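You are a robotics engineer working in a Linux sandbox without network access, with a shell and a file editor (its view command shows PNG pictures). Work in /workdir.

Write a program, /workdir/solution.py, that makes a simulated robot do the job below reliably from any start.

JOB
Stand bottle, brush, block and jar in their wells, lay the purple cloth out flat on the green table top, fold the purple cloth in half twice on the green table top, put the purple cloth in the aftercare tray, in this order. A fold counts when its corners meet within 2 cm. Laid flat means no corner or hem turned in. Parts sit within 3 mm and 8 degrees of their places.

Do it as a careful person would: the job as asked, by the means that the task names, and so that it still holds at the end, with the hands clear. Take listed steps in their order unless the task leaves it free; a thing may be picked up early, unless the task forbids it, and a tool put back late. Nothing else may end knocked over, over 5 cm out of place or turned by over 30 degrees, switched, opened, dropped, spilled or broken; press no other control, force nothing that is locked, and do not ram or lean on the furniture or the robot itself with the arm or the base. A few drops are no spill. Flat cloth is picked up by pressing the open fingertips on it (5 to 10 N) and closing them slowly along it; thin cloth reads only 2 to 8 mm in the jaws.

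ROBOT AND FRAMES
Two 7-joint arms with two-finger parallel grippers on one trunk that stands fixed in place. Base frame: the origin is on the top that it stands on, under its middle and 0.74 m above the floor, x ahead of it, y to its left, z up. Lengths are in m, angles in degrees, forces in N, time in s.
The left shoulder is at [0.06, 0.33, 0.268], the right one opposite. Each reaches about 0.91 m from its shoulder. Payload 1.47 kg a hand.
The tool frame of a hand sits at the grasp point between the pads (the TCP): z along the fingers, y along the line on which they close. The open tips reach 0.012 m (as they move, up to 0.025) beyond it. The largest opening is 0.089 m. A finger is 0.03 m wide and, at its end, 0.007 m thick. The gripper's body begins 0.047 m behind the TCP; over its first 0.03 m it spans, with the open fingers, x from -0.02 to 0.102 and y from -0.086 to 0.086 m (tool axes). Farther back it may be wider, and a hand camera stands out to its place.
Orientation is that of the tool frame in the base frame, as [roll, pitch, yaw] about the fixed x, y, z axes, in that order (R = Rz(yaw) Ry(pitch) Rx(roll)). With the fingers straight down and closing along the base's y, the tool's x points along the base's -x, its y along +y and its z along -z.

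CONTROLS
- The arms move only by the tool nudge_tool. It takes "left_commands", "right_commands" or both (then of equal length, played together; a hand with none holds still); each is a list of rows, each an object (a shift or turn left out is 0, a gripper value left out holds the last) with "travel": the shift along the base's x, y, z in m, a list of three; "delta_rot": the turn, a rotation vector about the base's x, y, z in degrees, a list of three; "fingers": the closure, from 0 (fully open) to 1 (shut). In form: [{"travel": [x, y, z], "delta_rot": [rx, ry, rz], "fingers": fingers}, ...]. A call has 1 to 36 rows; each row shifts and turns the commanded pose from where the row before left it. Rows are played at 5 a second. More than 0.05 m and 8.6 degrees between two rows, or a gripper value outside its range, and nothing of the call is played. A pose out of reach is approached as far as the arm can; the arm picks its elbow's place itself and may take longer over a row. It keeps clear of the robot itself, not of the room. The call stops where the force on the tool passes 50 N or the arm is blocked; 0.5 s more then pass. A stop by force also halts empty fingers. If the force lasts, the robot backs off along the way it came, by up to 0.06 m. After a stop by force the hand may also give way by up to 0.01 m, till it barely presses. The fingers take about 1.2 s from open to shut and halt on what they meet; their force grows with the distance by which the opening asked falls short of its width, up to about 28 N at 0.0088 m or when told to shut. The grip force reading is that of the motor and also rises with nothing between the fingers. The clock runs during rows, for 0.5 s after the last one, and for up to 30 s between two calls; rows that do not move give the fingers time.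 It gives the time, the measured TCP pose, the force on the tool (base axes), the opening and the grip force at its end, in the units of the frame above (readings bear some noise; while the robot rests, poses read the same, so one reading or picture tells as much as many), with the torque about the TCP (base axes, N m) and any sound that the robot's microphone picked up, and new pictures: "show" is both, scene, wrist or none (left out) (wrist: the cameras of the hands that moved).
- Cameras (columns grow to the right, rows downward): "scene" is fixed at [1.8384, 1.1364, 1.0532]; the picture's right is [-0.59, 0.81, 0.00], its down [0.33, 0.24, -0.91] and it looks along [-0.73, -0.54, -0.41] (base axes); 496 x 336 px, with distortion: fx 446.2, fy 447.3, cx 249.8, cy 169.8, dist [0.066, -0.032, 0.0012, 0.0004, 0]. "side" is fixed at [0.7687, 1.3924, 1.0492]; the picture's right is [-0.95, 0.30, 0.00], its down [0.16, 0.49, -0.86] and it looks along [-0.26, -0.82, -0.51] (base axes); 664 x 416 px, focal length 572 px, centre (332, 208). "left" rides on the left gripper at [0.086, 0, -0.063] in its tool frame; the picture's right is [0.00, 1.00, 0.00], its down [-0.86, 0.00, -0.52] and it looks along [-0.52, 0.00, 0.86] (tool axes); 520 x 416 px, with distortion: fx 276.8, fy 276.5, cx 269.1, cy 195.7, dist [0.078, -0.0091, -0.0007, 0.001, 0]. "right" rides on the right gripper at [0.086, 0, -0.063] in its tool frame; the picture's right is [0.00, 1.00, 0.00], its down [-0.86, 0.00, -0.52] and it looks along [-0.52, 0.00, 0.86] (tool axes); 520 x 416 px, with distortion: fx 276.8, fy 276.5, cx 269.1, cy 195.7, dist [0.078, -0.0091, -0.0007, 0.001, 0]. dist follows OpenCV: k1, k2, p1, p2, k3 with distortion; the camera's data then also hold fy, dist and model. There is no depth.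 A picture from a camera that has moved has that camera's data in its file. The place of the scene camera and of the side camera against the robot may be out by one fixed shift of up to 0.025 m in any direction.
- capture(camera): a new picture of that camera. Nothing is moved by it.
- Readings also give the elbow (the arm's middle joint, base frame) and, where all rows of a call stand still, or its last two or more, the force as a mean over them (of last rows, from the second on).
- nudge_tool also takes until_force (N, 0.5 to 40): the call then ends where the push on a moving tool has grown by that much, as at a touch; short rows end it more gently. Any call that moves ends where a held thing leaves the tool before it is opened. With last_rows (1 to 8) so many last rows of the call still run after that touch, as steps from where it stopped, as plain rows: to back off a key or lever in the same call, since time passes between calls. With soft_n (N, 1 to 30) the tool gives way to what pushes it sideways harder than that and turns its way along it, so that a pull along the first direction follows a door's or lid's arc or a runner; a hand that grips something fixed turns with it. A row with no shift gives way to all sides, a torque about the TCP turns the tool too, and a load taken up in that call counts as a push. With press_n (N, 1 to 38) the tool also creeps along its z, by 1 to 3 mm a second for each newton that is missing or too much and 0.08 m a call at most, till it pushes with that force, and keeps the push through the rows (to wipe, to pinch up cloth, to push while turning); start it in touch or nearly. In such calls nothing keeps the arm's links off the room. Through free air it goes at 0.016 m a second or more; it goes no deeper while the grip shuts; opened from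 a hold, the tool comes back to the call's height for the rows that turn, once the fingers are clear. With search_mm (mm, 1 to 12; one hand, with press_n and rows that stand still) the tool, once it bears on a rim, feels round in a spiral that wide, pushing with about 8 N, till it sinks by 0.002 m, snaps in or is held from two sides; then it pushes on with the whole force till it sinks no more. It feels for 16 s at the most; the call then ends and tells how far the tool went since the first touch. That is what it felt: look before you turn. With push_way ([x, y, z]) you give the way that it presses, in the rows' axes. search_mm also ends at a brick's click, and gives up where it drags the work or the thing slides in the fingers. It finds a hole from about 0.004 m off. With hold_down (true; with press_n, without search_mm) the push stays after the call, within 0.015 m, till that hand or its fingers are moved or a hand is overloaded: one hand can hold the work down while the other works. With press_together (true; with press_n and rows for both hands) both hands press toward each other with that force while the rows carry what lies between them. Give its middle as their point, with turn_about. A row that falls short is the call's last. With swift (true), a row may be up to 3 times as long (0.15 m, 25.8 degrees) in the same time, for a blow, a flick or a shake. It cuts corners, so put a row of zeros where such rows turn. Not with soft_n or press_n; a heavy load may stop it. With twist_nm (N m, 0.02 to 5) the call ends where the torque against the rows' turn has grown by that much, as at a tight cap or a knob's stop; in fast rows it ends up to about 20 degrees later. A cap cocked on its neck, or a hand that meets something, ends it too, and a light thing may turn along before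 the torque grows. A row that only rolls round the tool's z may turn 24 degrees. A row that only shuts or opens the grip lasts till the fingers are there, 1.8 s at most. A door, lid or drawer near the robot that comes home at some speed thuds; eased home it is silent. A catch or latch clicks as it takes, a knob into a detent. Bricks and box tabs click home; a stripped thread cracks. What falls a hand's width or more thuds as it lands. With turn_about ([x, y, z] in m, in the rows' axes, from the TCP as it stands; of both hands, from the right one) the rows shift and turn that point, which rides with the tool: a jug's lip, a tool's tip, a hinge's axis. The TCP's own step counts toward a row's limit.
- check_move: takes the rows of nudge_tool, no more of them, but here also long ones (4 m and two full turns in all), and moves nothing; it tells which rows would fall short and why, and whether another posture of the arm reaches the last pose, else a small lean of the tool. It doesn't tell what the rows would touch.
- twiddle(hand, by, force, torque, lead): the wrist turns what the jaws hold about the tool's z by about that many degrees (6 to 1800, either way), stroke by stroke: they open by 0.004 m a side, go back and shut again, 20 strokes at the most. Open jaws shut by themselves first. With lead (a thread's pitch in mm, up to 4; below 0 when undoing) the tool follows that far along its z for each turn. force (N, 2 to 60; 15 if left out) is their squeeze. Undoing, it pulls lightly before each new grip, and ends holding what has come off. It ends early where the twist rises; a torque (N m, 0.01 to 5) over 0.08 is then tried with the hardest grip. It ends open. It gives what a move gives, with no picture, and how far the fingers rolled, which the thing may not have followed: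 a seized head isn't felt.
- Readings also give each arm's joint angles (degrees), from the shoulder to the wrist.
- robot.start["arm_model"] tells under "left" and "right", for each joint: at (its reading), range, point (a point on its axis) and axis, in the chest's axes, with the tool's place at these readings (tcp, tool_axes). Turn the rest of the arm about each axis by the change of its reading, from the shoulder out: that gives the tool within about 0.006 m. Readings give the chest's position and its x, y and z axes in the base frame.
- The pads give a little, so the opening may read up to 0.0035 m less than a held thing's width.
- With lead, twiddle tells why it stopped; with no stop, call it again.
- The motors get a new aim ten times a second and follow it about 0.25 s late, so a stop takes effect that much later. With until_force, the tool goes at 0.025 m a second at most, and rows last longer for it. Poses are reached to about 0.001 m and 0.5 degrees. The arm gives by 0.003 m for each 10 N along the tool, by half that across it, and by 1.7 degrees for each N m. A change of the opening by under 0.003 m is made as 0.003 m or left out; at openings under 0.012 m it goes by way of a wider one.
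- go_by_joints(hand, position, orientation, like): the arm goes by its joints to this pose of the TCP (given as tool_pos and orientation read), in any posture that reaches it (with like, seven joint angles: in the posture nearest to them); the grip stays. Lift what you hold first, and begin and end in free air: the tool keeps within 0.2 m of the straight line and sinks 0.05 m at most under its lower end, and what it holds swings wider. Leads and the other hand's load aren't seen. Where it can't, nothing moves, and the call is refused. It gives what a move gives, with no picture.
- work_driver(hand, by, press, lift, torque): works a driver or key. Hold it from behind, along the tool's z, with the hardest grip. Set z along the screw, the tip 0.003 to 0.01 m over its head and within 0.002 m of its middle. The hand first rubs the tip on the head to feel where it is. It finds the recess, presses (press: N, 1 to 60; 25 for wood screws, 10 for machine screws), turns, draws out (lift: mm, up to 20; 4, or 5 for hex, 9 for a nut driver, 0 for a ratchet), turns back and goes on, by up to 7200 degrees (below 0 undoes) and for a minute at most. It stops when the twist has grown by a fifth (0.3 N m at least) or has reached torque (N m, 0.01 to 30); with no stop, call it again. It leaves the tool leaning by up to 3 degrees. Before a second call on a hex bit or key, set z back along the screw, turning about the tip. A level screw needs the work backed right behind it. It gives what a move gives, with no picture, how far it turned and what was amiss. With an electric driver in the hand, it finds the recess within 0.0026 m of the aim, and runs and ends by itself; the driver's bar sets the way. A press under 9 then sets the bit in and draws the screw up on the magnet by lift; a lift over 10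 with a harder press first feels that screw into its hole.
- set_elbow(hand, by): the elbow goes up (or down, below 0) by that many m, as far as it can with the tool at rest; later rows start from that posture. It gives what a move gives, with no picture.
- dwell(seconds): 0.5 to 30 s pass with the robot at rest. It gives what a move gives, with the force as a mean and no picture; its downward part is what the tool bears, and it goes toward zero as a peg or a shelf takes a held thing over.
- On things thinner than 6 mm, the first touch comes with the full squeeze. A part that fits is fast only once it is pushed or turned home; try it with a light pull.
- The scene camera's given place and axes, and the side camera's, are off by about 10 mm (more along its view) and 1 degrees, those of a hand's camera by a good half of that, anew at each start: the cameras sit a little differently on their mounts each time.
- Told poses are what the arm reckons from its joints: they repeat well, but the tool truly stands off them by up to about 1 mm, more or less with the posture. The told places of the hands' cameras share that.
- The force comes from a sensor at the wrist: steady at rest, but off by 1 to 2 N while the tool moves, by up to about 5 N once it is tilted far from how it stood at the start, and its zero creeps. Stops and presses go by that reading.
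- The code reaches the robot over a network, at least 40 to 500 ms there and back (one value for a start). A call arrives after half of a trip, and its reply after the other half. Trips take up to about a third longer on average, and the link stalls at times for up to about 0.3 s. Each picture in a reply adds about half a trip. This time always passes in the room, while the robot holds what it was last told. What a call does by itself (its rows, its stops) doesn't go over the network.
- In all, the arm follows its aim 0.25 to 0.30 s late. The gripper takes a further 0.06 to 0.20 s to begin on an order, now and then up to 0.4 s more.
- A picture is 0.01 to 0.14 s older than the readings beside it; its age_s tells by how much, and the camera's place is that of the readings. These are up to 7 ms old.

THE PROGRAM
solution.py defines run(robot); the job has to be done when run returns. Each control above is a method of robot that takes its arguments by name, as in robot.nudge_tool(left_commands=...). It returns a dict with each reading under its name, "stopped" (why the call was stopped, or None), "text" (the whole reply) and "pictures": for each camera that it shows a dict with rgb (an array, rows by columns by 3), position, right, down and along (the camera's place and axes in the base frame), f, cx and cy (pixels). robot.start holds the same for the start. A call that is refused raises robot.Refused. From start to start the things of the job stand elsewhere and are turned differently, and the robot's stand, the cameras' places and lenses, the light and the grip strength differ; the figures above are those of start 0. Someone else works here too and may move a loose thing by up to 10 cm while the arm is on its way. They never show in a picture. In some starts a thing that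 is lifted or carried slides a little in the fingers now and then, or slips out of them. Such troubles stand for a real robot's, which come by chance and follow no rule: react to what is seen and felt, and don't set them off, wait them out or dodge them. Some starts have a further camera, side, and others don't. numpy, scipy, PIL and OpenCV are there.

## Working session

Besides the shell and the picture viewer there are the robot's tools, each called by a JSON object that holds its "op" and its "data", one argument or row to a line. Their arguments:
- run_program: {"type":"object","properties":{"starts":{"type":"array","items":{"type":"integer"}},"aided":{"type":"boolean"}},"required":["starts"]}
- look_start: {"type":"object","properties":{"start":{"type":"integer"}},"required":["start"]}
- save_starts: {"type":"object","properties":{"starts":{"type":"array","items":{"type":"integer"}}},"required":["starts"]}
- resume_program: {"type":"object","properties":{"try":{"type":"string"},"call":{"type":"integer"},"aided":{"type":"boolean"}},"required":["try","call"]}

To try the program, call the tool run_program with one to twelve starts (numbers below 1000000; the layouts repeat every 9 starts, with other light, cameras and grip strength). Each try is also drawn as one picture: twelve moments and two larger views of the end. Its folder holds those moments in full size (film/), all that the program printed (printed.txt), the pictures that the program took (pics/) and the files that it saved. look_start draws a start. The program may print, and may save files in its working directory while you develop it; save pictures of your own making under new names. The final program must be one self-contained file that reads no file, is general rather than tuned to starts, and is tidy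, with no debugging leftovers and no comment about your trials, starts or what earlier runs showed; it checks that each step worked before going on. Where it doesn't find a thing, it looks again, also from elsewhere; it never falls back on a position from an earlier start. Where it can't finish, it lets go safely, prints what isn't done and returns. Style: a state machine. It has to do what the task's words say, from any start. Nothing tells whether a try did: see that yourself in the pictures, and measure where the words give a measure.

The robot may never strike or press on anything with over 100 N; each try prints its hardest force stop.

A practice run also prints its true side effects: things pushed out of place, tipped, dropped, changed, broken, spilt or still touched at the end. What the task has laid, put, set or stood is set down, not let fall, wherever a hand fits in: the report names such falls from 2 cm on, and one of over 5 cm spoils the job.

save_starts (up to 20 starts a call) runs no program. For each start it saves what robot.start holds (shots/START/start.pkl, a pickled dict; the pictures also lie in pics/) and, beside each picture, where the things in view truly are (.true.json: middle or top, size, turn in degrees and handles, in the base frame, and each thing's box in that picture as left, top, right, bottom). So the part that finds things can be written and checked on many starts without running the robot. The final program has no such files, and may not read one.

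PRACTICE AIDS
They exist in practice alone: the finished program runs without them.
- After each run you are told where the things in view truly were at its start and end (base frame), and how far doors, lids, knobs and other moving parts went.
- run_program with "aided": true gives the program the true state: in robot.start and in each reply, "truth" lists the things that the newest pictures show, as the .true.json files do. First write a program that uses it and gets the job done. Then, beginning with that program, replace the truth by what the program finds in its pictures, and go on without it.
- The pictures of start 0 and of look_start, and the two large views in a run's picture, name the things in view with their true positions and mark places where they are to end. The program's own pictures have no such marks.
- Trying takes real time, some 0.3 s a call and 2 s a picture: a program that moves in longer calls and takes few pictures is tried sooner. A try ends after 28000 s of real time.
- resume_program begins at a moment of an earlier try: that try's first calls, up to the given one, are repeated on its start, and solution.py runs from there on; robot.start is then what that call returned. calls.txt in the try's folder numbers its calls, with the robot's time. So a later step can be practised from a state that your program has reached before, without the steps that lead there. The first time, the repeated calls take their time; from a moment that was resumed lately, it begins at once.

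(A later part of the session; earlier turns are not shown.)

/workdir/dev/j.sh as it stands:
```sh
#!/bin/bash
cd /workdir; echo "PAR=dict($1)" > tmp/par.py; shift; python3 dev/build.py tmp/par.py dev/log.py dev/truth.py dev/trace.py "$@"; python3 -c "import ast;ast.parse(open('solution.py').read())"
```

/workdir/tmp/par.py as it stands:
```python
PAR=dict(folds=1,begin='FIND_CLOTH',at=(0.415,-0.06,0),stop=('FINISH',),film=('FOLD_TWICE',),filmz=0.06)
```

```bash
cd /workdir && rm -rf tmp/src_v2 && cp -r src tmp/src_v2 && dev/j.sh "film=()" && cat dev/log.py dev/truth.py dev/trace.py | head -150
```

```text
import pickle,time,sys
LOG=open('log.txt','w')
def log(*a):
    LOG.write(" ".join(map(str,a))+"\n");LOG.flush()
class Logged:
    def __init__(s,robot):
        s._r=robot;s.start=dict(robot.start);s.Refused=robot.Refused;s.truth=robot.start.get('truth');s.n=0;s.last=robot.start;s.tag=''
        if 'arm_model' not in s.start or 'left' not in s.start['pictures'] or 'right' not in s.start['pictures']:
            s.start['pictures']={h:robot.capture(camera=h)['pictures'][h] for h in HANDS}
            s.start['arm_model']=pickle.load(open('/workdir/shots/0/start.pkl','rb'))['arm_model']
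    def __getattr__(s,name):
        def call(**k):
            s.n+=1
            try: r=getattr(s._r,name)(**k)
            except s.Refused as e:
                log('  REFUSED',name,e,{a:np.round(b,3).tolist() for a,b in k.items() if a in('position','like')}); raise
            s.truth=r.get('truth') or s.truth
            if 'time_s' in r: s.last=r
            if name=='capture':
                pickle.dump(dict(pic=r['pictures'][k['camera']],cam=k['camera'],truth=s.truth,last={a:b for a,b in s.last.items() if a not in('pictures','text')},tag=s.tag,n=s.n),open('v%03d_%s.pkl'%(s.n,k['camera']),'wb'))
                log('  #%d capture'%s.n,k['camera'],s.tag)
            elif name=='check_move': log('  check',r['text'][:300])
            else:
                hs=[k['hand']] if 'hand' in k else [h for h in HANDS if h+'_commands' in k]
                o={a:b for a,b in k.items() if a not in('left_commands','right_commands','position','orientation','hand','like')}
                log('  #%d %.0fs %s'%(s.n,r['time_s'],name[:5]),o or '',*['%s p%s F%s w%.4f q%s'%(h[0],r[h+'_tool_pos'],r[h+'_force'],r[h+'_grip_width'],[round(x) for x in r[h+'_joint angles']]) for h in hs],('STOP '+r['stopped'].split(';')[0]) if r['stopped'] else '',r['text'].split('time_s')[0].strip() if not r['stopped'] else '',*[l for l in r['text'].split('\n') if 'sound' in l or 'heard' in l])
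            return r
        return call
NAMES={'bottle':'chain wash bottle','brush':'chain brush','block':'buffing block','jar':'polish jar'}
def tr_get(truth,name):
    for t in truth:
        if t['name']==name and 'centre' in t: return t
def tr_pose(truth,name):
    t=tr_get(truth,NAMES.get(name,name))
    if t is None: return None
    return Pose(np.array([*t['centre'][:2],t['foot_top_z'][0]]),turn(UP,t['yaw']-90))
# dev wrapper: logs states, prints and calls into log.txt
import builtins,traceback
np.set_printoptions(precision=4,suppress=True,linewidth=200)
def print(*a,**k): log('>',*a)
_step=Job.step
def step(self,state):
    self.rig.robot.tag=state.name;t=time.process_time()
    log('STATE',state.name,self.rig.reading.get('time_s'),'n',self.rig.robot.n)
    if state.name in PAR.get('stop',()): return State.DONE
    r=_step(self,state)
    T=self.rig.robot.truth;c=T and tr_get(T,'purple cloth')
    if c and state.name in('FIND_CLOTH','CHECK_TRAY'):
        C=np.array(c['own_corners']);D=np.linalg.norm(C[:,None]-C,axis=-1)
        log('> TRUE cloth',(C*1000).round().astype(int).tolist(),'dist',(D[np.triu_indices(4,1)]*1000).round().astype(int).tolist(),{k:v for k,v in c.items() if 'open' in k})
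    if time.process_time()-t>3: log('  cpu %.1f'%(time.process_time()-t))
    return r
Job.step=step
def run(robot):
    try: Job(Logged(robot)).run()
    except Exception: log(traceback.format_exc())
_seat=Scene.well_in_view
def well_in_view(self,view,part,held):
    r=_seat(self,view,part,held);T=LOGGED[0].truth
    if T and tr_pose(T,part.name) and tr_pose(T,'aftercare tray'):
        t=tr_pose(T,part.name).p-part.seat(tr_pose(T,'aftercare tray')).p
        log('> TRUE',part.name,'err of held-seat (mm)',(1e3*((held.p-r.p)-t)).round(1))
    return r
Scene.well_in_view=well_in_view
LOGGED=[]
def run(robot):
    try: LOGGED.append(Logged(robot));j=Job(LOGGED[0]);j.steps_done=PAR.get('folds',-1)+1;j.run()
    except Exception: log(traceback.format_exc())
_play=Rig.play
def play(self,rows,**o):
    r=_play(self,rows,**o)
    if self.robot.tag in PAR.get('film',()) and min(self.pose(h).p[2] for h in rows)<PAR.get('filmz',0.1):
        for h in rows: self.robot.capture(camera=h)
        c=self.robot.truth and tr_get(self.robot.truth,'purple cloth')
        if c: log('  corners',(np.array(c['own_corners'])*1000).round().astype(int).tolist())
    return r
Rig.play=play
def run(robot):
    try:
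        LOGGED.append(Logged(robot));j=Job(LOGGED[0]);j.steps_done=PAR.get('folds',-1)+1
        if 'begin' not in PAR: return j.run()
        d=pickle.load(open('/workdir/tmp/prep_%s.pkl'%__import__('re').search(r'start(\d+)',__import__('os').getcwd())[1],'rb'))
        for h in HANDS: j.rig.cameras[h].mount,j.rig.cameras[h].tint=d[h][:2];j.rig.cameras[h].seat=Pose(*d[h][4:])
        j.scene.board=Pose(*d['left'][2:4]);j.scene.tray=Pose(*d['right'][2:4]);j.scene.edge=0.544
        T=LOGGED[0].truth or []
        j.scene.tray=tr_pose(T,'aftercare tray') or j.scene.tray;j.scene.board=tr_pose(T,'wooden tray') or j.scene.board
        if 'PART' not in PAR['begin']: j.scene.seated=set(PARTS);j.expected=np.array(PAR.get('at',(0.36,-0.11,0)))
        state=State[PAR['begin']]
        while state is not State.DONE: state=j.step(state)
    except Exception: log(traceback.format_exc())
```

{"op": "run_program", "data": {
  "starts": [200,201,202,203,204,205,206,207,208,209,210,211],
  "aided": true
}}

```text
start 200: the program ran to its end; ended at 444 s after 188 calls; force stops 0; side effects: none; picture: runs/131_start200/film.png
truly, at the start (base frame, m): aftercare tray middle [0.357, -0.382, 0.014], turned 88.0 degrees; chain wash bottle middle [0.359, -0.16, 0.04], turned 76.0 degrees; chain brush middle [0.26, -0.176, 0.038], turned 77.0 degrees; buffing block middle [0.353, -0.112, 0.03], turned 113.0 degrees; polish jar middle [0.442, -0.112, 0.021], turned 86.0 degrees; purple cloth middle [0.341, 0.232, 0.013], its own corners [[0.453, 0.169, 0.001], [0.467, 0.329, 0.003], [0.196, 0.301, 0.001], [0.205, 0.143, 0.007]], 61% lying open; green table top top [0.185, -0.072, 0.0], turned -90.0 degrees; aftercare tray top [0.389, -0.383, 0.004], turned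 -92.0 degrees; wooden tray middle [0.245, 0.145, 0.009], turned 82.0 degrees
truly, at the end (base frame, m): aftercare tray middle [0.36, -0.383, 0.014], turned 88.0 degrees; chain wash bottle middle [0.267, -0.447, 0.044], turned 76.0 degrees; chain brush middle [0.267, -0.405, 0.042], turned 33.0 degrees; buffing block middle [0.269, -0.368, 0.034], turned 87.0 degrees; polish jar middle [0.27, -0.318, 0.025], turned 86.0 degrees; purple cloth middle [0.358, -0.095, 0.002], its own corners [[0.211, -0.229, 0.001], [0.488, -0.241, 0.002], [0.494, 0.039, 0.001], [0.225, 0.043, 0.019]], 97% lying open; green table top top [0.185, -0.072, 0.0], turned -90.0 degrees; aftercare tray top [0.392, -0.384, 0.004], turned -92.0 degrees; wooden tray middle [0.245, 0.145, 0.009], turned 82.0 degrees; battery pack middle [0.27, 0.468, 0.025], turned 90.0 degrees; red lead middle [0.385, 0.538, 0.003]; yellow lead middle [0.465, 0.538, 0.003]; lens stand middle [0.269, 0.57, 0.055], turned 90.0 degrees

start 201: the program ran to its end; ended at 510 s after 216 calls; force stops 0; side effects: none; picture: runs/131_start201/film.png
truly, at the start (base frame, m): aftercare tray middle [0.369, -0.384, 0.014], turned 89.0 degrees; chain wash bottle middle [0.346, -0.155, 0.04], turned 124.0 degrees; chain brush middle [0.2, -0.131, 0.038], turned 78.0 degrees; buffing block middle [0.333, -0.235, 0.03], turned 71.0 degrees; polish jar middle [0.481, -0.157, 0.021], turned 67.0 degrees; purple cloth middle [0.341, 0.231, 0.015], its own corners [[0.459, 0.183, 0.006], [0.465, 0.319, 0.023], [0.198, 0.301, 0.006], [0.205, 0.143, 0.007]], 60% lying open; green table top top [0.185, -0.072, 0.0], turned -90.0 degrees; aftercare tray top [0.401, -0.384, 0.004], turned -91.0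 degrees; wooden tray middle [0.303, 0.222, 0.009], turned 91.0 degrees
truly, at the end (base frame, m): aftercare tray middle [0.369, -0.386, 0.014], turned 88.0 degrees; chain wash bottle middle [0.275, -0.45, 0.044], turned 123.0 degrees; chain brush middle [0.276, -0.408, 0.042], turned 34.0 degrees; buffing block middle [0.279, -0.37, 0.034], turned 88.0 degrees; polish jar middle [0.28, -0.322, 0.025], turned 66.0 degrees; purple cloth middle [0.405, -0.388, 0.008], its own corners [[0.343, -0.319, 0.007], [0.339, -0.317, 0.009], [0.336, -0.327, 0.01], [0.346, -0.322, 0.005]], 28% lying open; green table top top [0.185, -0.072, 0.0], turned -90.0 degrees; aftercare tray top [0.401, -0.387, 0.004], turned -92.0 degrees; wooden tray middle [0.303, 0.222, 0.009], turned 91.0 degrees; battery pack middle [0.27, 0.468, 0.025], turned 90.0 degrees; red lead middle [0.385, 0.538, 0.003]; yellow lead middle [0.465, 0.538, 0.003]; lens stand middle [0.269, 0.57, 0.055], turned 90.0 degrees

start 202: the program ran to its end; ended at 566 s after 237 calls; force stops 0; side effects: none; picture: runs/131_start202/film.png
truly, at the start (base frame, m): aftercare tray middle [0.339, -0.39, 0.014], turned 84.0 degrees; chain wash bottle middle [0.207, -0.148, 0.04], turned 53.0 degrees; chain brush middle [0.245, -0.201, 0.038], turned 113.0 degrees; buffing block middle [0.321, -0.172, 0.03], turned 81.0 degrees; polish jar middle [0.432, -0.148, 0.021], turned 116.0 degrees; purple cloth middle [0.341, 0.232, 0.013], its own corners [[0.452, 0.19, 0.009], [0.468, 0.327, 0.003], [0.196, 0.3, 0.001], [0.204, 0.144, 0.007]], 61% lying open; green table top top [0.185, -0.073, 0.0], turned -90.0 degrees; aftercare tray top [0.371, -0.393, 0.004], turned -96.0 degrees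; wooden tray middle [0.271, 0.138, 0.009], turned 94.0 degrees
truly, at the end (base frame, m): aftercare tray middle [0.337, -0.391, 0.014], turned 83.0 degrees; chain wash bottle middle [0.237, -0.447, 0.044], turned 52.0 degrees; chain brush middle [0.242, -0.406, 0.042], turned 71.0 degrees; buffing block middle [0.247, -0.368, 0.034], turned 84.0 degrees; polish jar middle [0.253, -0.32, 0.025], turned 115.0 degrees; purple cloth middle [0.37, -0.4, 0.008], its own corners [[0.302, -0.331, 0.007], [0.31, -0.326, 0.009], [0.307, -0.335, 0.01], [0.311, -0.331, 0.005]], 27% lying open; green table top top [0.185, -0.073, 0.0], turned -90.0 degrees; aftercare tray top [0.369, -0.395, 0.004], turned -97.0 degrees; wooden tray middle [0.271, 0.141, 0.009], turned 93.0 degrees; battery pack middle [0.27, 0.468, 0.025], turned 90.0 degrees; red lead middle [0.385, 0.538, 0.003]; yellow lead middle [0.465, 0.538, 0.003]; lens stand middle [0.269, 0.57, 0.055], turned 90.0 degrees

start 203: the program ran to its end; ended at 520 s after 217 calls; force stops 0; side effects: none; picture: runs/131_start203/film.png
truly, at the start (base frame, m): aftercare tray middle [0.379, -0.384, 0.014], turned 90.0 degrees; chain wash bottle middle [0.257, -0.12, 0.04], turned 106.0 degrees; chain brush middle [0.313, -0.132, 0.038], turned 110.0 degrees; buffing block middle [0.405, -0.221, 0.03], turned 89.0 degrees; polish jar middle [0.464, -0.135, 0.021], turned 109.0 degrees; purple cloth middle [0.341, 0.23, 0.014], its own corners [[0.463, 0.172, 0.006], [0.462, 0.318, 0.006], [0.196, 0.299, 0.008], [0.204, 0.143, 0.007]], 60% lying open; green table top top [0.185, -0.073, 0.0], turned -90.0 degrees; aftercare tray top [0.411, -0.384, 0.004], turned -90.0 degrees;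 wooden tray middle [0.338, 0.216, 0.009], turned 93.0 degrees
truly, at the end (base frame, m): aftercare tray middle [0.381, -0.388, 0.014], turned 89.0 degrees; chain wash bottle middle [0.287, -0.454, 0.044], turned 105.0 degrees; chain brush middle [0.288, -0.411, 0.042], turned 116.0 degrees; buffing block middle [0.29, -0.374, 0.034], turned 89.0 degrees; polish jar middle [0.291, -0.324, 0.025], turned 106.0 degrees; purple cloth middle [0.416, -0.39, 0.008], its own corners [[0.348, -0.325, 0.007], [0.348, -0.32, 0.009], [0.346, -0.329, 0.01], [0.352, -0.327, 0.005]], 27% lying open; green table top top [0.185, -0.073, 0.0], turned -90.0 degrees; aftercare tray top [0.413, -0.389, 0.004], turned -91.0 degrees; wooden tray middle [0.339, 0.216, 0.009], turned 93.0 degrees; battery pack middle [0.27, 0.468, 0.025], turned 90.0 degrees; red lead middle [0.385, 0.538, 0.003]; yellow lead middle [0.465, 0.538, 0.003]; lens stand middle [0.269, 0.57, 0.055], turned 90.0 degrees

start 204: the program ran to its end; ended at 588 s after 245 calls; force stops 0; side effects: none; picture: runs/131_start204/film.png
truly, at the start (base frame, m): aftercare tray middle [0.378, -0.396, 0.014], turned 88.0 degrees; chain wash bottle middle [0.306, -0.148, 0.04], turned 52.0 degrees; chain brush middle [0.245, -0.127, 0.038], turned 65.0 degrees; buffing block middle [0.349, -0.235, 0.03], turned 117.0 degrees; polish jar middle [0.416, -0.135, 0.021], turned 98.0 degrees; purple cloth middle [0.341, 0.235, 0.011], its own corners [[0.455, 0.157, 0.001], [0.467, 0.328, 0.003], [0.196, 0.299, 0.001], [0.208, 0.145, 0.006]], 61% lying open; green table top top [0.185, -0.072, 0.0], turned -90.0 degrees; aftercare tray top [0.41, -0.398, 0.004], turned -92.0 degrees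; wooden tray middle [0.277, 0.115, 0.009], turned 70.0 degrees
truly, at the end (base frame, m): aftercare tray middle [0.376, -0.4, 0.014], turned 87.0 degrees; chain wash bottle middle [0.281, -0.463, 0.044], turned 52.0 degrees; chain brush middle [0.283, -0.421, 0.042], turned 45.0 degrees; buffing block middle [0.285, -0.384, 0.034], turned 86.0 degrees; polish jar middle [0.287, -0.334, 0.025], turned 100.0 degrees; purple cloth middle [0.415, -0.412, 0.009], its own corners [[0.35, -0.345, 0.007], [0.354, -0.338, 0.008], [0.353, -0.343, 0.01], [0.355, -0.345, 0.005]], 26% lying open; green table top top [0.185, -0.072, 0.0], turned -90.0 degrees; aftercare tray top [0.408, -0.402, 0.004], turned -93.0 degrees; wooden tray middle [0.282, 0.155, 0.009], turned 79.0 degrees; battery pack middle [0.27, 0.468, 0.025], turned 90.0 degrees; red lead middle [0.385, 0.538, 0.003]; yellow lead middle [0.465, 0.538, 0.003]; lens stand middle [0.269, 0.57, 0.055], turned 90.0 degrees

start 205: the program ran to its end; ended at 537 s after 239 calls; force stops 0; side effects: none; picture: runs/131_start205/film.png
truly, at the start (base frame, m): aftercare tray middle [0.372, -0.402, 0.014], turned 93.0 degrees; chain wash bottle middle [0.273, -0.257, 0.04], turned 66.0 degrees; chain brush middle [0.23, -0.166, 0.038], turned 57.0 degrees; buffing block middle [0.356, -0.131, 0.03], turned 54.0 degrees; polish jar middle [0.493, -0.118, 0.021], turned 116.0 degrees; purple cloth middle [0.341, 0.233, 0.011], its own corners [[0.443, 0.186, 0.003], [0.467, 0.328, 0.003], [0.196, 0.299, 0.001], [0.204, 0.145, 0.007]], 61% lying open; green table top top [0.185, -0.072, 0.0], turned -90.0 degrees; aftercare tray top [0.404, -0.4, 0.004], turned -87.0 degrees; wooden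 tray middle [0.262, 0.129, 0.009], turned 84.0 degrees
truly, at the end (base frame, m): aftercare tray middle [0.372, -0.402, 0.014], turned 93.0 degrees; chain wash bottle middle [0.283, -0.474, 0.044], turned 66.0 degrees; chain brush middle [0.282, -0.432, 0.042], turned 12.0 degrees; buffing block middle [0.279, -0.394, 0.034], turned 92.0 degrees; polish jar middle [0.278, -0.345, 0.025], turned 97.0 degrees; purple cloth middle [0.405, -0.408, 0.008], its own corners [[0.331, -0.349, 0.007], [0.332, -0.345, 0.009], [0.331, -0.353, 0.01], [0.336, -0.35, 0.005]], 27% lying open; green table top top [0.185, -0.072, 0.0], turned -90.0 degrees; aftercare tray top [0.404, -0.4, 0.004], turned -87.0 degrees; wooden tray middle [0.262, 0.129, 0.009], turned 84.0 degrees; battery pack middle [0.27, 0.468, 0.025], turned 90.0 degrees; red lead middle [0.385, 0.538, 0.003]; yellow lead middle [0.465, 0.538, 0.003]; lens stand middle [0.269, 0.57, 0.055], turned 90.0 degrees

start 206: the program ran to its end; ended at 606 s after 234 calls; force stops 0; side effects: none; picture: runs/131_start206/film.png
truly, at the start (base frame, m): aftercare tray middle [0.301, -0.399, 0.014], turned 85.0 degrees; chain wash bottle middle [0.176, -0.23, 0.04], turned 62.0 degrees; chain brush middle [0.257, -0.221, 0.038], turned 96.0 degrees; buffing block middle [0.328, -0.251, 0.03], turned 90.0 degrees; polish jar middle [0.472, -0.19, 0.021], turned 129.0 degrees; purple cloth middle [0.341, 0.238, 0.01], its own corners [[0.447, 0.18, 0.001], [0.468, 0.328, 0.003], [0.196, 0.3, 0.001], [0.207, 0.143, 0.007]], 61% lying open; green table top top [0.185, -0.073, 0.0], turned -90.0 degrees; aftercare tray top [0.333, -0.401, 0.004], turned -95.0 degrees; wooden tray middle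 [0.272, 0.119, 0.009], turned 103.0 degrees
truly, at the end (base frame, m): aftercare tray middle [0.301, -0.399, 0.014], turned 86.0 degrees; chain wash bottle middle [0.204, -0.459, 0.044], turned 62.0 degrees; chain brush middle [0.207, -0.417, 0.042], turned 51.0 degrees; buffing block middle [0.21, -0.38, 0.034], turned 86.0 degrees; polish jar middle [0.215, -0.331, 0.025], turned 129.0 degrees; purple cloth middle [0.335, -0.406, 0.008], its own corners [[0.266, -0.339, 0.007], [0.273, -0.333, 0.008], [0.268, -0.343, 0.01], [0.272, -0.34, 0.005]], 28% lying open; green table top top [0.185, -0.073, 0.0], turned -90.0 degrees; aftercare tray top [0.333, -0.402, 0.004], turned -94.0 degrees; wooden tray middle [0.272, 0.138, 0.009], turned 98.0 degrees; battery pack middle [0.27, 0.468, 0.025], turned 90.0 degrees; red lead middle [0.385, 0.538, 0.003]; yellow lead middle [0.465, 0.538, 0.003]; lens stand middle [0.269, 0.57, 0.055], turned 90.0 degrees

start 207: the program ran to its end; ended at 532 s after 221 calls; force stops 0; side effects: none; picture: runs/131_start207/film.png
truly, at the start (base frame, m): aftercare tray middle [0.339, -0.394, 0.014], turned 86.0 degrees; chain wash bottle middle [0.187, -0.213, 0.04], turned 103.0 degrees; chain brush middle [0.267, -0.153, 0.038], turned 98.0 degrees; buffing block middle [0.357, -0.254, 0.03], turned 100.0 degrees; polish jar middle [0.466, -0.193, 0.021], turned 91.0 degrees; purple cloth middle [0.341, 0.232, 0.013], its own corners [[0.457, 0.168, 0.001], [0.467, 0.328, 0.003], [0.196, 0.3, 0.001], [0.206, 0.143, 0.007]], 62% lying open; green table top top [0.185, -0.072, 0.0], turned -90.0 degrees; aftercare tray top [0.371, -0.396, 0.004], turned -94.0 degrees; wooden tray middle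 [0.228, 0.145, 0.009], turned 85.0 degrees
truly, at the end (base frame, m): aftercare tray middle [0.339, -0.394, 0.014], turned 86.0 degrees; chain wash bottle middle [0.243, -0.455, 0.044], turned 103.0 degrees; chain brush middle [0.245, -0.413, 0.042], turned 79.0 degrees; buffing block middle [0.248, -0.376, 0.034], turned 86.0 degrees; polish jar middle [0.252, -0.326, 0.025], turned 90.0 degrees; purple cloth middle [0.376, -0.399, 0.008], its own corners [[0.309, -0.333, 0.007], [0.312, -0.326, 0.007], [0.309, -0.335, 0.01], [0.314, -0.334, 0.005]], 27% lying open; green table top top [0.185, -0.072, 0.0], turned -90.0 degrees; aftercare tray top [0.371, -0.396, 0.004], turned -94.0 degrees; wooden tray middle [0.228, 0.145, 0.009], turned 85.0 degrees; battery pack middle [0.27, 0.468, 0.025], turned 90.0 degrees; red lead middle [0.385, 0.538, 0.003]; yellow lead middle [0.465, 0.538, 0.003]; lens stand middle [0.269, 0.57, 0.055], turned 90.0 degrees

start 208: the program ran to its end; ended at 542 s after 240 calls; force stops 0; side effects: none; picture: runs/131_start208/film.png
truly, at the start (base frame, m): aftercare tray middle [0.288, -0.376, 0.014], turned 89.0 degrees; chain wash bottle middle [0.164, -0.109, 0.04], turned 126.0 degrees; chain brush middle [0.238, -0.128, 0.038], turned 94.0 degrees; buffing block middle [0.415, -0.167, 0.03], turned 61.0 degrees; polish jar middle [0.486, -0.286, 0.021], turned 66.0 degrees; purple cloth middle [0.341, 0.232, 0.012], its own corners [[0.458, 0.135, 0.026], [0.464, 0.327, 0.003], [0.195, 0.302, 0.001], [0.205, 0.142, 0.007]], 63% lying open; green table top top [0.185, -0.072, 0.0], turned -90.0 degrees; aftercare tray top [0.32, -0.376, 0.004], turned -91.0 degrees; wooden tray middle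 [0.299, 0.153, 0.009], turned 81.0 degrees
truly, at the end (base frame, m): aftercare tray middle [0.287, -0.375, 0.014], turned 89.0 degrees; chain wash bottle middle [0.194, -0.442, 0.044], turned 130.0 degrees; chain brush middle [0.194, -0.4, 0.042], turned 94.0 degrees; buffing block middle [0.194, -0.362, 0.034], turned 89.0 degrees; polish jar middle [0.195, -0.313, 0.025], turned 66.0 degrees; purple cloth middle [0.325, -0.377, 0.008], its own corners [[0.259, -0.312, 0.007], [0.259, -0.305, 0.01], [0.255, -0.315, 0.01], [0.264, -0.313, 0.005]], 27% lying open; green table top top [0.185, -0.072, 0.0], turned -90.0 degrees; aftercare tray top [0.319, -0.376, 0.004], turned -91.0 degrees; wooden tray middle [0.299, 0.153, 0.009], turned 81.0 degrees; battery pack middle [0.27, 0.468, 0.025], turned 90.0 degrees; red lead middle [0.385, 0.538, 0.003]; yellow lead middle [0.465, 0.538, 0.003]; lens stand middle [0.269, 0.57, 0.055], turned 90.0 degrees

start 209: the program ran to its end; ended at 535 s after 215 calls; force stops 0; side effects: none; picture: runs/131_start209/film.png
truly, at the start (base frame, m): aftercare tray middle [0.357, -0.382, 0.014], turned 88.0 degrees; chain wash bottle middle [0.359, -0.16, 0.04], turned 76.0 degrees; chain brush middle [0.26, -0.176, 0.038], turned 77.0 degrees; buffing block middle [0.353, -0.112, 0.03], turned 113.0 degrees; polish jar middle [0.442, -0.112, 0.021], turned 86.0 degrees; purple cloth middle [0.341, 0.232, 0.013], its own corners [[0.453, 0.169, 0.001], [0.467, 0.329, 0.003], [0.196, 0.301, 0.001], [0.205, 0.143, 0.007]], 61% lying open; green table top top [0.185, -0.073, 0.0], turned -90.0 degrees; aftercare tray top [0.389, -0.383, 0.004], turned -92.0 degrees; wooden tray middle [0.245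, 0.144, 0.009], turned 82.0 degrees
truly, at the end (base frame, m): aftercare tray middle [0.358, -0.381, 0.014], turned 88.0 degrees; chain wash bottle middle [0.264, -0.446, 0.044], turned 77.0 degrees; chain brush middle [0.265, -0.404, 0.042], turned 8.0 degrees; buffing block middle [0.267, -0.367, 0.034], turned 87.0 degrees; polish jar middle [0.268, -0.317, 0.025], turned 86.0 degrees; purple cloth middle [0.393, -0.39, 0.008], its own corners [[0.326, -0.325, 0.007], [0.328, -0.319, 0.008], [0.325, -0.328, 0.01], [0.33, -0.324, 0.005]], 27% lying open; green table top top [0.185, -0.073, 0.0], turned -90.0 degrees; aftercare tray top [0.39, -0.382, 0.004], turned -92.0 degrees; wooden tray middle [0.245, 0.145, 0.009], turned 82.0 degrees; battery pack middle [0.27, 0.468, 0.025], turned 90.0 degrees; red lead middle [0.385, 0.538, 0.003]; yellow lead middle [0.465, 0.538, 0.003]; lens stand middle [0.269, 0.57, 0.055], turned 90.0 degrees

start 210: the program ran to its end; ended at 497 s after 223 calls; force stops 0; side effects: none; picture: runs/131_start210/film.png
truly, at the start (base frame, m): aftercare tray middle [0.369, -0.384, 0.014], turned 89.0 degrees; chain wash bottle middle [0.346, -0.156, 0.04], turned 124.0 degrees; chain brush middle [0.2, -0.131, 0.038], turned 78.0 degrees; buffing block middle [0.333, -0.235, 0.03], turned 71.0 degrees; polish jar middle [0.481, -0.157, 0.021], turned 67.0 degrees; purple cloth middle [0.341, 0.231, 0.015], its own corners [[0.459, 0.182, 0.006], [0.465, 0.319, 0.023], [0.198, 0.301, 0.006], [0.205, 0.143, 0.007]], 60% lying open; green table top top [0.185, -0.073, 0.0], turned -90.0 degrees; aftercare tray top [0.401, -0.384, 0.004], turned -91.0 degrees; wooden tray middle [0.303, 0.222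, 0.009], turned 91.0 degrees
truly, at the end (base frame, m): aftercare tray middle [0.37, -0.388, 0.014], turned 86.0 degrees; chain wash bottle middle [0.274, -0.449, 0.044], turned 122.0 degrees; chain brush middle [0.277, -0.407, 0.042], turned 31.0 degrees; buffing block middle [0.28, -0.37, 0.034], turned 86.0 degrees; polish jar middle [0.282, -0.322, 0.025], turned 66.0 degrees; purple cloth middle [0.406, -0.391, 0.008], its own corners [[0.339, -0.324, 0.007], [0.347, -0.317, 0.009], [0.343, -0.325, 0.01], [0.343, -0.325, 0.005]], 27% lying open; green table top top [0.185, -0.073, 0.0], turned -90.0 degrees; aftercare tray top [0.402, -0.39, 0.004], turned -94.0 degrees; wooden tray middle [0.303, 0.222, 0.009], turned 91.0 degrees; battery pack middle [0.27, 0.468, 0.025], turned 90.0 degrees; red lead middle [0.385, 0.538, 0.003]; yellow lead middle [0.465, 0.538, 0.003]; lens stand middle [0.269, 0.57, 0.055], turned 90.0 degrees

start 211: the program ran to its end; ended at 497 s after 222 calls; force stops 0; side effects: none; picture: runs/131_start211/film.png
truly, at the start (base frame, m): aftercare tray middle [0.339, -0.39, 0.014], turned 84.0 degrees; chain wash bottle middle [0.207, -0.148, 0.04], turned 53.0 degrees; chain brush middle [0.245, -0.201, 0.038], turned 113.0 degrees; buffing block middle [0.321, -0.172, 0.03], turned 81.0 degrees; polish jar middle [0.432, -0.148, 0.021], turned 116.0 degrees; purple cloth middle [0.341, 0.232, 0.013], its own corners [[0.452, 0.19, 0.009], [0.468, 0.327, 0.003], [0.196, 0.3, 0.001], [0.204, 0.144, 0.007]], 61% lying open; green table top top [0.185, -0.073, 0.0], turned -90.0 degrees; aftercare tray top [0.371, -0.393, 0.004], turned -96.0 degrees; wooden tray middle [0.271, 0.138, 0.009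], turned 94.0 degrees
truly, at the end (base frame, m): aftercare tray middle [0.339, -0.39, 0.014], turned 85.0 degrees; chain wash bottle middle [0.241, -0.449, 0.044], turned 53.0 degrees; chain brush middle [0.245, -0.407, 0.042], turned 69.0 degrees; buffing block middle [0.249, -0.369, 0.034], turned 85.0 degrees; polish jar middle [0.253, -0.32, 0.025], turned 116.0 degrees; purple cloth middle [0.373, -0.399, 0.008], its own corners [[0.306, -0.332, 0.007], [0.313, -0.324, 0.009], [0.309, -0.334, 0.01], [0.311, -0.333, 0.005]], 28% lying open; green table top top [0.185, -0.073, 0.0], turned -90.0 degrees; aftercare tray top [0.371, -0.393, 0.004], turned -95.0 degrees; wooden tray middle [0.271, 0.138, 0.009], turned 94.0 degrees; battery pack middle [0.27, 0.468, 0.025], turned 90.0 degrees; red lead middle [0.385, 0.538, 0.003]; yellow lead middle [0.465, 0.538, 0.003]; lens stand middle [0.269, 0.57, 0.055], turned 90.0 degrees
```

```bash
cd /workdir && python3 dev/f2.py 131; python3 dev/drag.py 131; python3 dev/sum.py 131; grep -E "^(STATE|>)" runs/131_start200/log.txt | cut -c1-220 | tail -50
```

```text
off  e_near e_edge | overhang upper lower | flat right,left length | dy ey | e_far len
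 -9.0  -0.6   1.2 |  18  18 | 277 276 |   4.5   1.0 |  -0.1 280 131_start211 [0.0023, 0.0028]
 -7.5  -1.1   1.2 |  16  18 | 276 277 |   1.0   3.2 |  -0.5 280 131_start204 [0.0022, 0.0022]
 -6.0  -0.8   1.2 |  16  18 | 274 276 |   0.0   2.0 |  -0.8 278 131_start209 [0.0029, 0.0029]
 -5.5   2.3   1.7 |  14  16 | 277 277 |   2.5   1.9 |   0.9 280 131_start206 [0.0027, 0.0027]
 -5.5   3.5   1.4 |  14  16 | 277 276 |  -1.0   0.9 |   0.6 278 131_start207 [0.0028, 0.0028]
 -5.0   0.5   0.7 |  16  18 | 276 276 |  -1.0   1.2 |   0.5 280 131_start205 [0.0029, 0.0029]
 -4.0   1.1   0.7 |  18  20 | 277 277 |   4.0   0.7 |  -0.4 279 131_start210 [0.0024, 0.0024]
 -3.0  -0.2   0.2 |  16  18 | 277 276 |  -2.5   0.3 |  -1.4 278 131_start203 [0.0029, 0.0029]
 -3.0  -1.9  -0.9 |  16  18 | 275 277 |  -4.0   0.1 |  -2.3 279 131_start208 [0.0027, 0.0027]
 -2.5   1.4   1.4 |  18  18 | 277 276 |   2.0   2.8 |   0.5 277 131_start202 [0.0023, 0.0027]
 -1.5   0.5   1.0 |  16  18 | 277 277 |  -6.5   1.2 |   0.0 279 131_start201 [0.0027, 0.0027]
[ -4.8   0.4   0.9  16.   18.  276.4 276.5  -0.1   1.4  -0.3 278.7] [2.1 1.5 0.7 1.2 0.9 1.  0.5 3.2 0.9 0.9 0.9]
[100.  12. -38.  23.  26.  13.  20. -63. -28. -19. -60.]
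[1] [ 0.2 -4.8] 2.13
[2] [-1.2 -3.7] 1.99
[1, 2] [ 0.8 -2.2 -3.1] 1.75
[1, 2, 4] [  0.8  -2.    0.4 -10.9] 1.73
[1, 2, 3, 4] [ 0.9 -2.2  0.5 -0.2 -8.2] 1.68
131_start208   table [ -2. -10.   2.] drag [1. 2. 0.] over 21 len 144 true len 136 shifts 1 [0.0036] sp 14 11
131_start202   table [-7.  1.  3.] drag [ 2. -1.  1.] over 24 len 142 true len 140 shifts 1 [0.0034] sp 12 10
131_start210   table [-2. -9. -1.] drag [1. 1. 1.] over 23 len 139 true len 136 shifts 1 [0.0036] sp 11 11
131_start201   table [-3. -9.  3.] drag [0. 4. 2.] over 22 len 144 true len 139 shifts 1 [0.0034] sp 13 12
131_start203   table [-3. -9.  0.] drag [1. 2. 2.] over 22 len 144 true len 137 shifts 1 [0.0036] sp 10 9
131_start204   table [-11.  -2.  -6.] drag [4. 2. 4.] over 24 len 137 true len 128 shifts 1 [0.0037] sp 11 8
131_start207   table [-10.  -2.  -3.] drag [2. 1. 4.] over 20 len 142 true len 136 shifts 1 [0.0036] sp 10 10
131_start205   table [ -2. -10.  -2.] drag [1. 5. 5.] over 22 len 143 true len 135 shifts 1 [0.0036] sp 10 8
131_start206   table [-12.  -3.  -2.] drag [5. 2. 5.] over 22 len 144 true len 136 shifts 1 [0.0036] sp 13 11
131_start209   table [-11.   0.  -1.] drag [6. 1. 5.] over 24 len 142 true len 134 shifts 1 [0.0036] sp 11 10
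131_start211   table [ -2. -14.  -6.] drag [1. 5. 7.] over 21 len 143 true len 133 shifts 1 [0.0037] sp 15 11
131_start200 L2 SrgsrgsXBdfrgsrgsrgsf.MD.L.P.1X.1X.1X.1X.1X.1X.1(390)!
      1 x SEAT_PART: the brush does not go into its well
      6 x FOLD_ONCE: the arms cannot take this together
131_start201 L3 Srgsrgsrgsrgsf.MD.L.P.1.h.(9)2.h.(13)Tc(12)!
131_start202 L4 SrgsrgsrgsrgXfrgsf.MD.L.P.1.h.(9)2.h.(12)Tc(10)!
      1 x GRIP_PART: the fingers did not close on the jar
131_start203 L5 Sfrgsrgsrgsrgsf.MD.L.P.1.h.(8)2.h.(10)Tc(9)!
131_start204 L6 SrgsrgsrgsrgXfrgsf.M.MD.L.P.1.h.(8)2.h.(11)Tc(8)!
      1 x GRIP_PART: the fingers did not close on the jar
131_start205 L7 SrgsrgsrgsrgXfrgsf.MD.L.P.1.h.(9)2.h.(10)Tc(8)!
      1 x GRIP_PART: the fingers did not close on the jar
131_start206 L8 Srgsrgsrgsrgsf.M.MD.L.P.1.h.(8)2.h.(13)Tc(11)!
131_start207 L0 Srgsrgsrgsrgsf.MD.L.P.1.h.(7)2.h.(10)Tc(10)!
131_start208 L1 SrgsrgsrgsXfrgsXf.MD.L.P.1.h.(7)2.h.(14)Tc(11)!
      1 x SEAT_PART: stopped in row 3 (right hand): the arm was blocked (arm near the robot's body); the com
      1 x SEAT_PART: the arm fell short
131_start209 L2 Srgsrgsrgsrgsf.MD.L.P.1.h.(7)2.h.(11)Tc(10)!
131_start210 L3 Srgsrgsrgsrgsf.MD.L.P.1.h.(8)2.h.(11)Tc(11)!
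131_start211 L4 Srgsrgsrgsrgsf.MD.L.P.1.h.(8)2.h.(15)Tc(11)!
> pair 0.008
> FOLD_ONCE: the arms cannot take this together
STATE LET_GO 430.7 n 176
STATE FIND_CLOTH 430.7 n 176
> edge 0.0 0 0.54
> cloth [[0.2132, -0.2283], [0.4848, -0.2391], [0.49, 0.0346], [0.2186, 0.0471]] [0.2718 0.2737 0.2717 0.2754] 0.945
> TRUE cloth [[211, -229, 1], [488, -241, 2], [494, 39, 1], [225, 43, 19]] dist [277, 390, 273, 280, 387, 270] {'lies_open': 0.97}
STATE FOLD_ONCE 432.8 n 178
> pair 0.008
> FOLD_ONCE: the arms cannot take this together
STATE LET_GO 432.8 n 178
STATE FIND_CLOTH 432.8 n 178
> edge 0.0 0 0.54
> cloth [[0.2136, -0.2281], [0.4853, -0.2392], [0.4907, 0.0348], [0.219, 0.0473]] [0.2719 0.2741 0.272  0.2754] 0.946
> TRUE cloth [[211, -229, 1], [488, -241, 2], [494, 39, 1], [225, 43, 19]] dist [277, 390, 273, 280, 387, 270] {'lies_open': 0.97}
STATE FOLD_ONCE 434.8 n 180
> pair 0.008
> FOLD_ONCE: the arms cannot take this together
STATE LET_GO 434.8 n 180
STATE FIND_CLOTH 434.8 n 180
> edge 0.0 0 0.54
> cloth [[0.2139, -0.2282], [0.4855, -0.239], [0.4907, 0.0348], [0.2187, 0.0471]] [0.2718 0.2738 0.2722 0.2754] 0.946
> TRUE cloth [[211, -229, 1], [488, -241, 2], [494, 39, 1], [225, 43, 19]] dist [277, 390, 273, 280, 387, 270] {'lies_open': 0.97}
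STATE FOLD_ONCE 437.0 n 182
> pair 0.008
> FOLD_ONCE: the arms cannot take this together
STATE LET_GO 437.0 n 182
STATE FIND_CLOTH 437.0 n 182
> edge 0.0 0 0.54
> cloth [[0.2136, -0.2281], [0.4853, -0.2392], [0.4907, 0.0348], [0.219, 0.0473]] [0.2719 0.274  0.272  0.2754] 0.946
> TRUE cloth [[211, -229, 1], [488, -241, 2], [494, 39, 1], [225, 43, 19]] dist [277, 390, 273, 280, 387, 270] {'lies_open': 0.97}
STATE FOLD_ONCE 439.1 n 184
> pair 0.008
> FOLD_ONCE: the arms cannot take this together
STATE LET_GO 439.1 n 184
STATE FIND_CLOTH 439.1 n 184
> edge 0.0 0 0.54
> cloth [[0.2129, -0.2275], [0.4846, -0.2398], [0.4901, 0.0353], [0.2182, 0.0465]] [0.272  0.2752 0.2721 0.274 ] 0.946
> TRUE cloth [[211, -229, 1], [488, -241, 2], [494, 39, 1], [225, 43, 19]] dist [277, 390, 273, 280, 387, 270] {'lies_open': 0.97}
STATE FOLD_ONCE 441.3 n 186
> pair 0.008
> FOLD_ONCE: the arms cannot take this together
STATE LET_GO 441.3 n 186
STATE FIND_CLOTH 441.3 n 186
> edge 0.0 0 0.54
> cloth [[0.2128, -0.2272], [0.4844, -0.24], [0.4901, 0.0353], [0.2184, 0.0467]] [0.2719 0.2754 0.2719 0.274 ] 0.947
> TRUE cloth [[211, -229, 1], [488, -241, 2], [494, 39, 1], [225, 43, 19]] dist [277, 390, 273, 280, 387, 270] {'lies_open': 0.97}
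STATE FOLD_ONCE 443.3 n 188
STATE FINISH 443.3 n 188
> Not done: fold it once, fold it a second time, put it in the aftercare tray.
```

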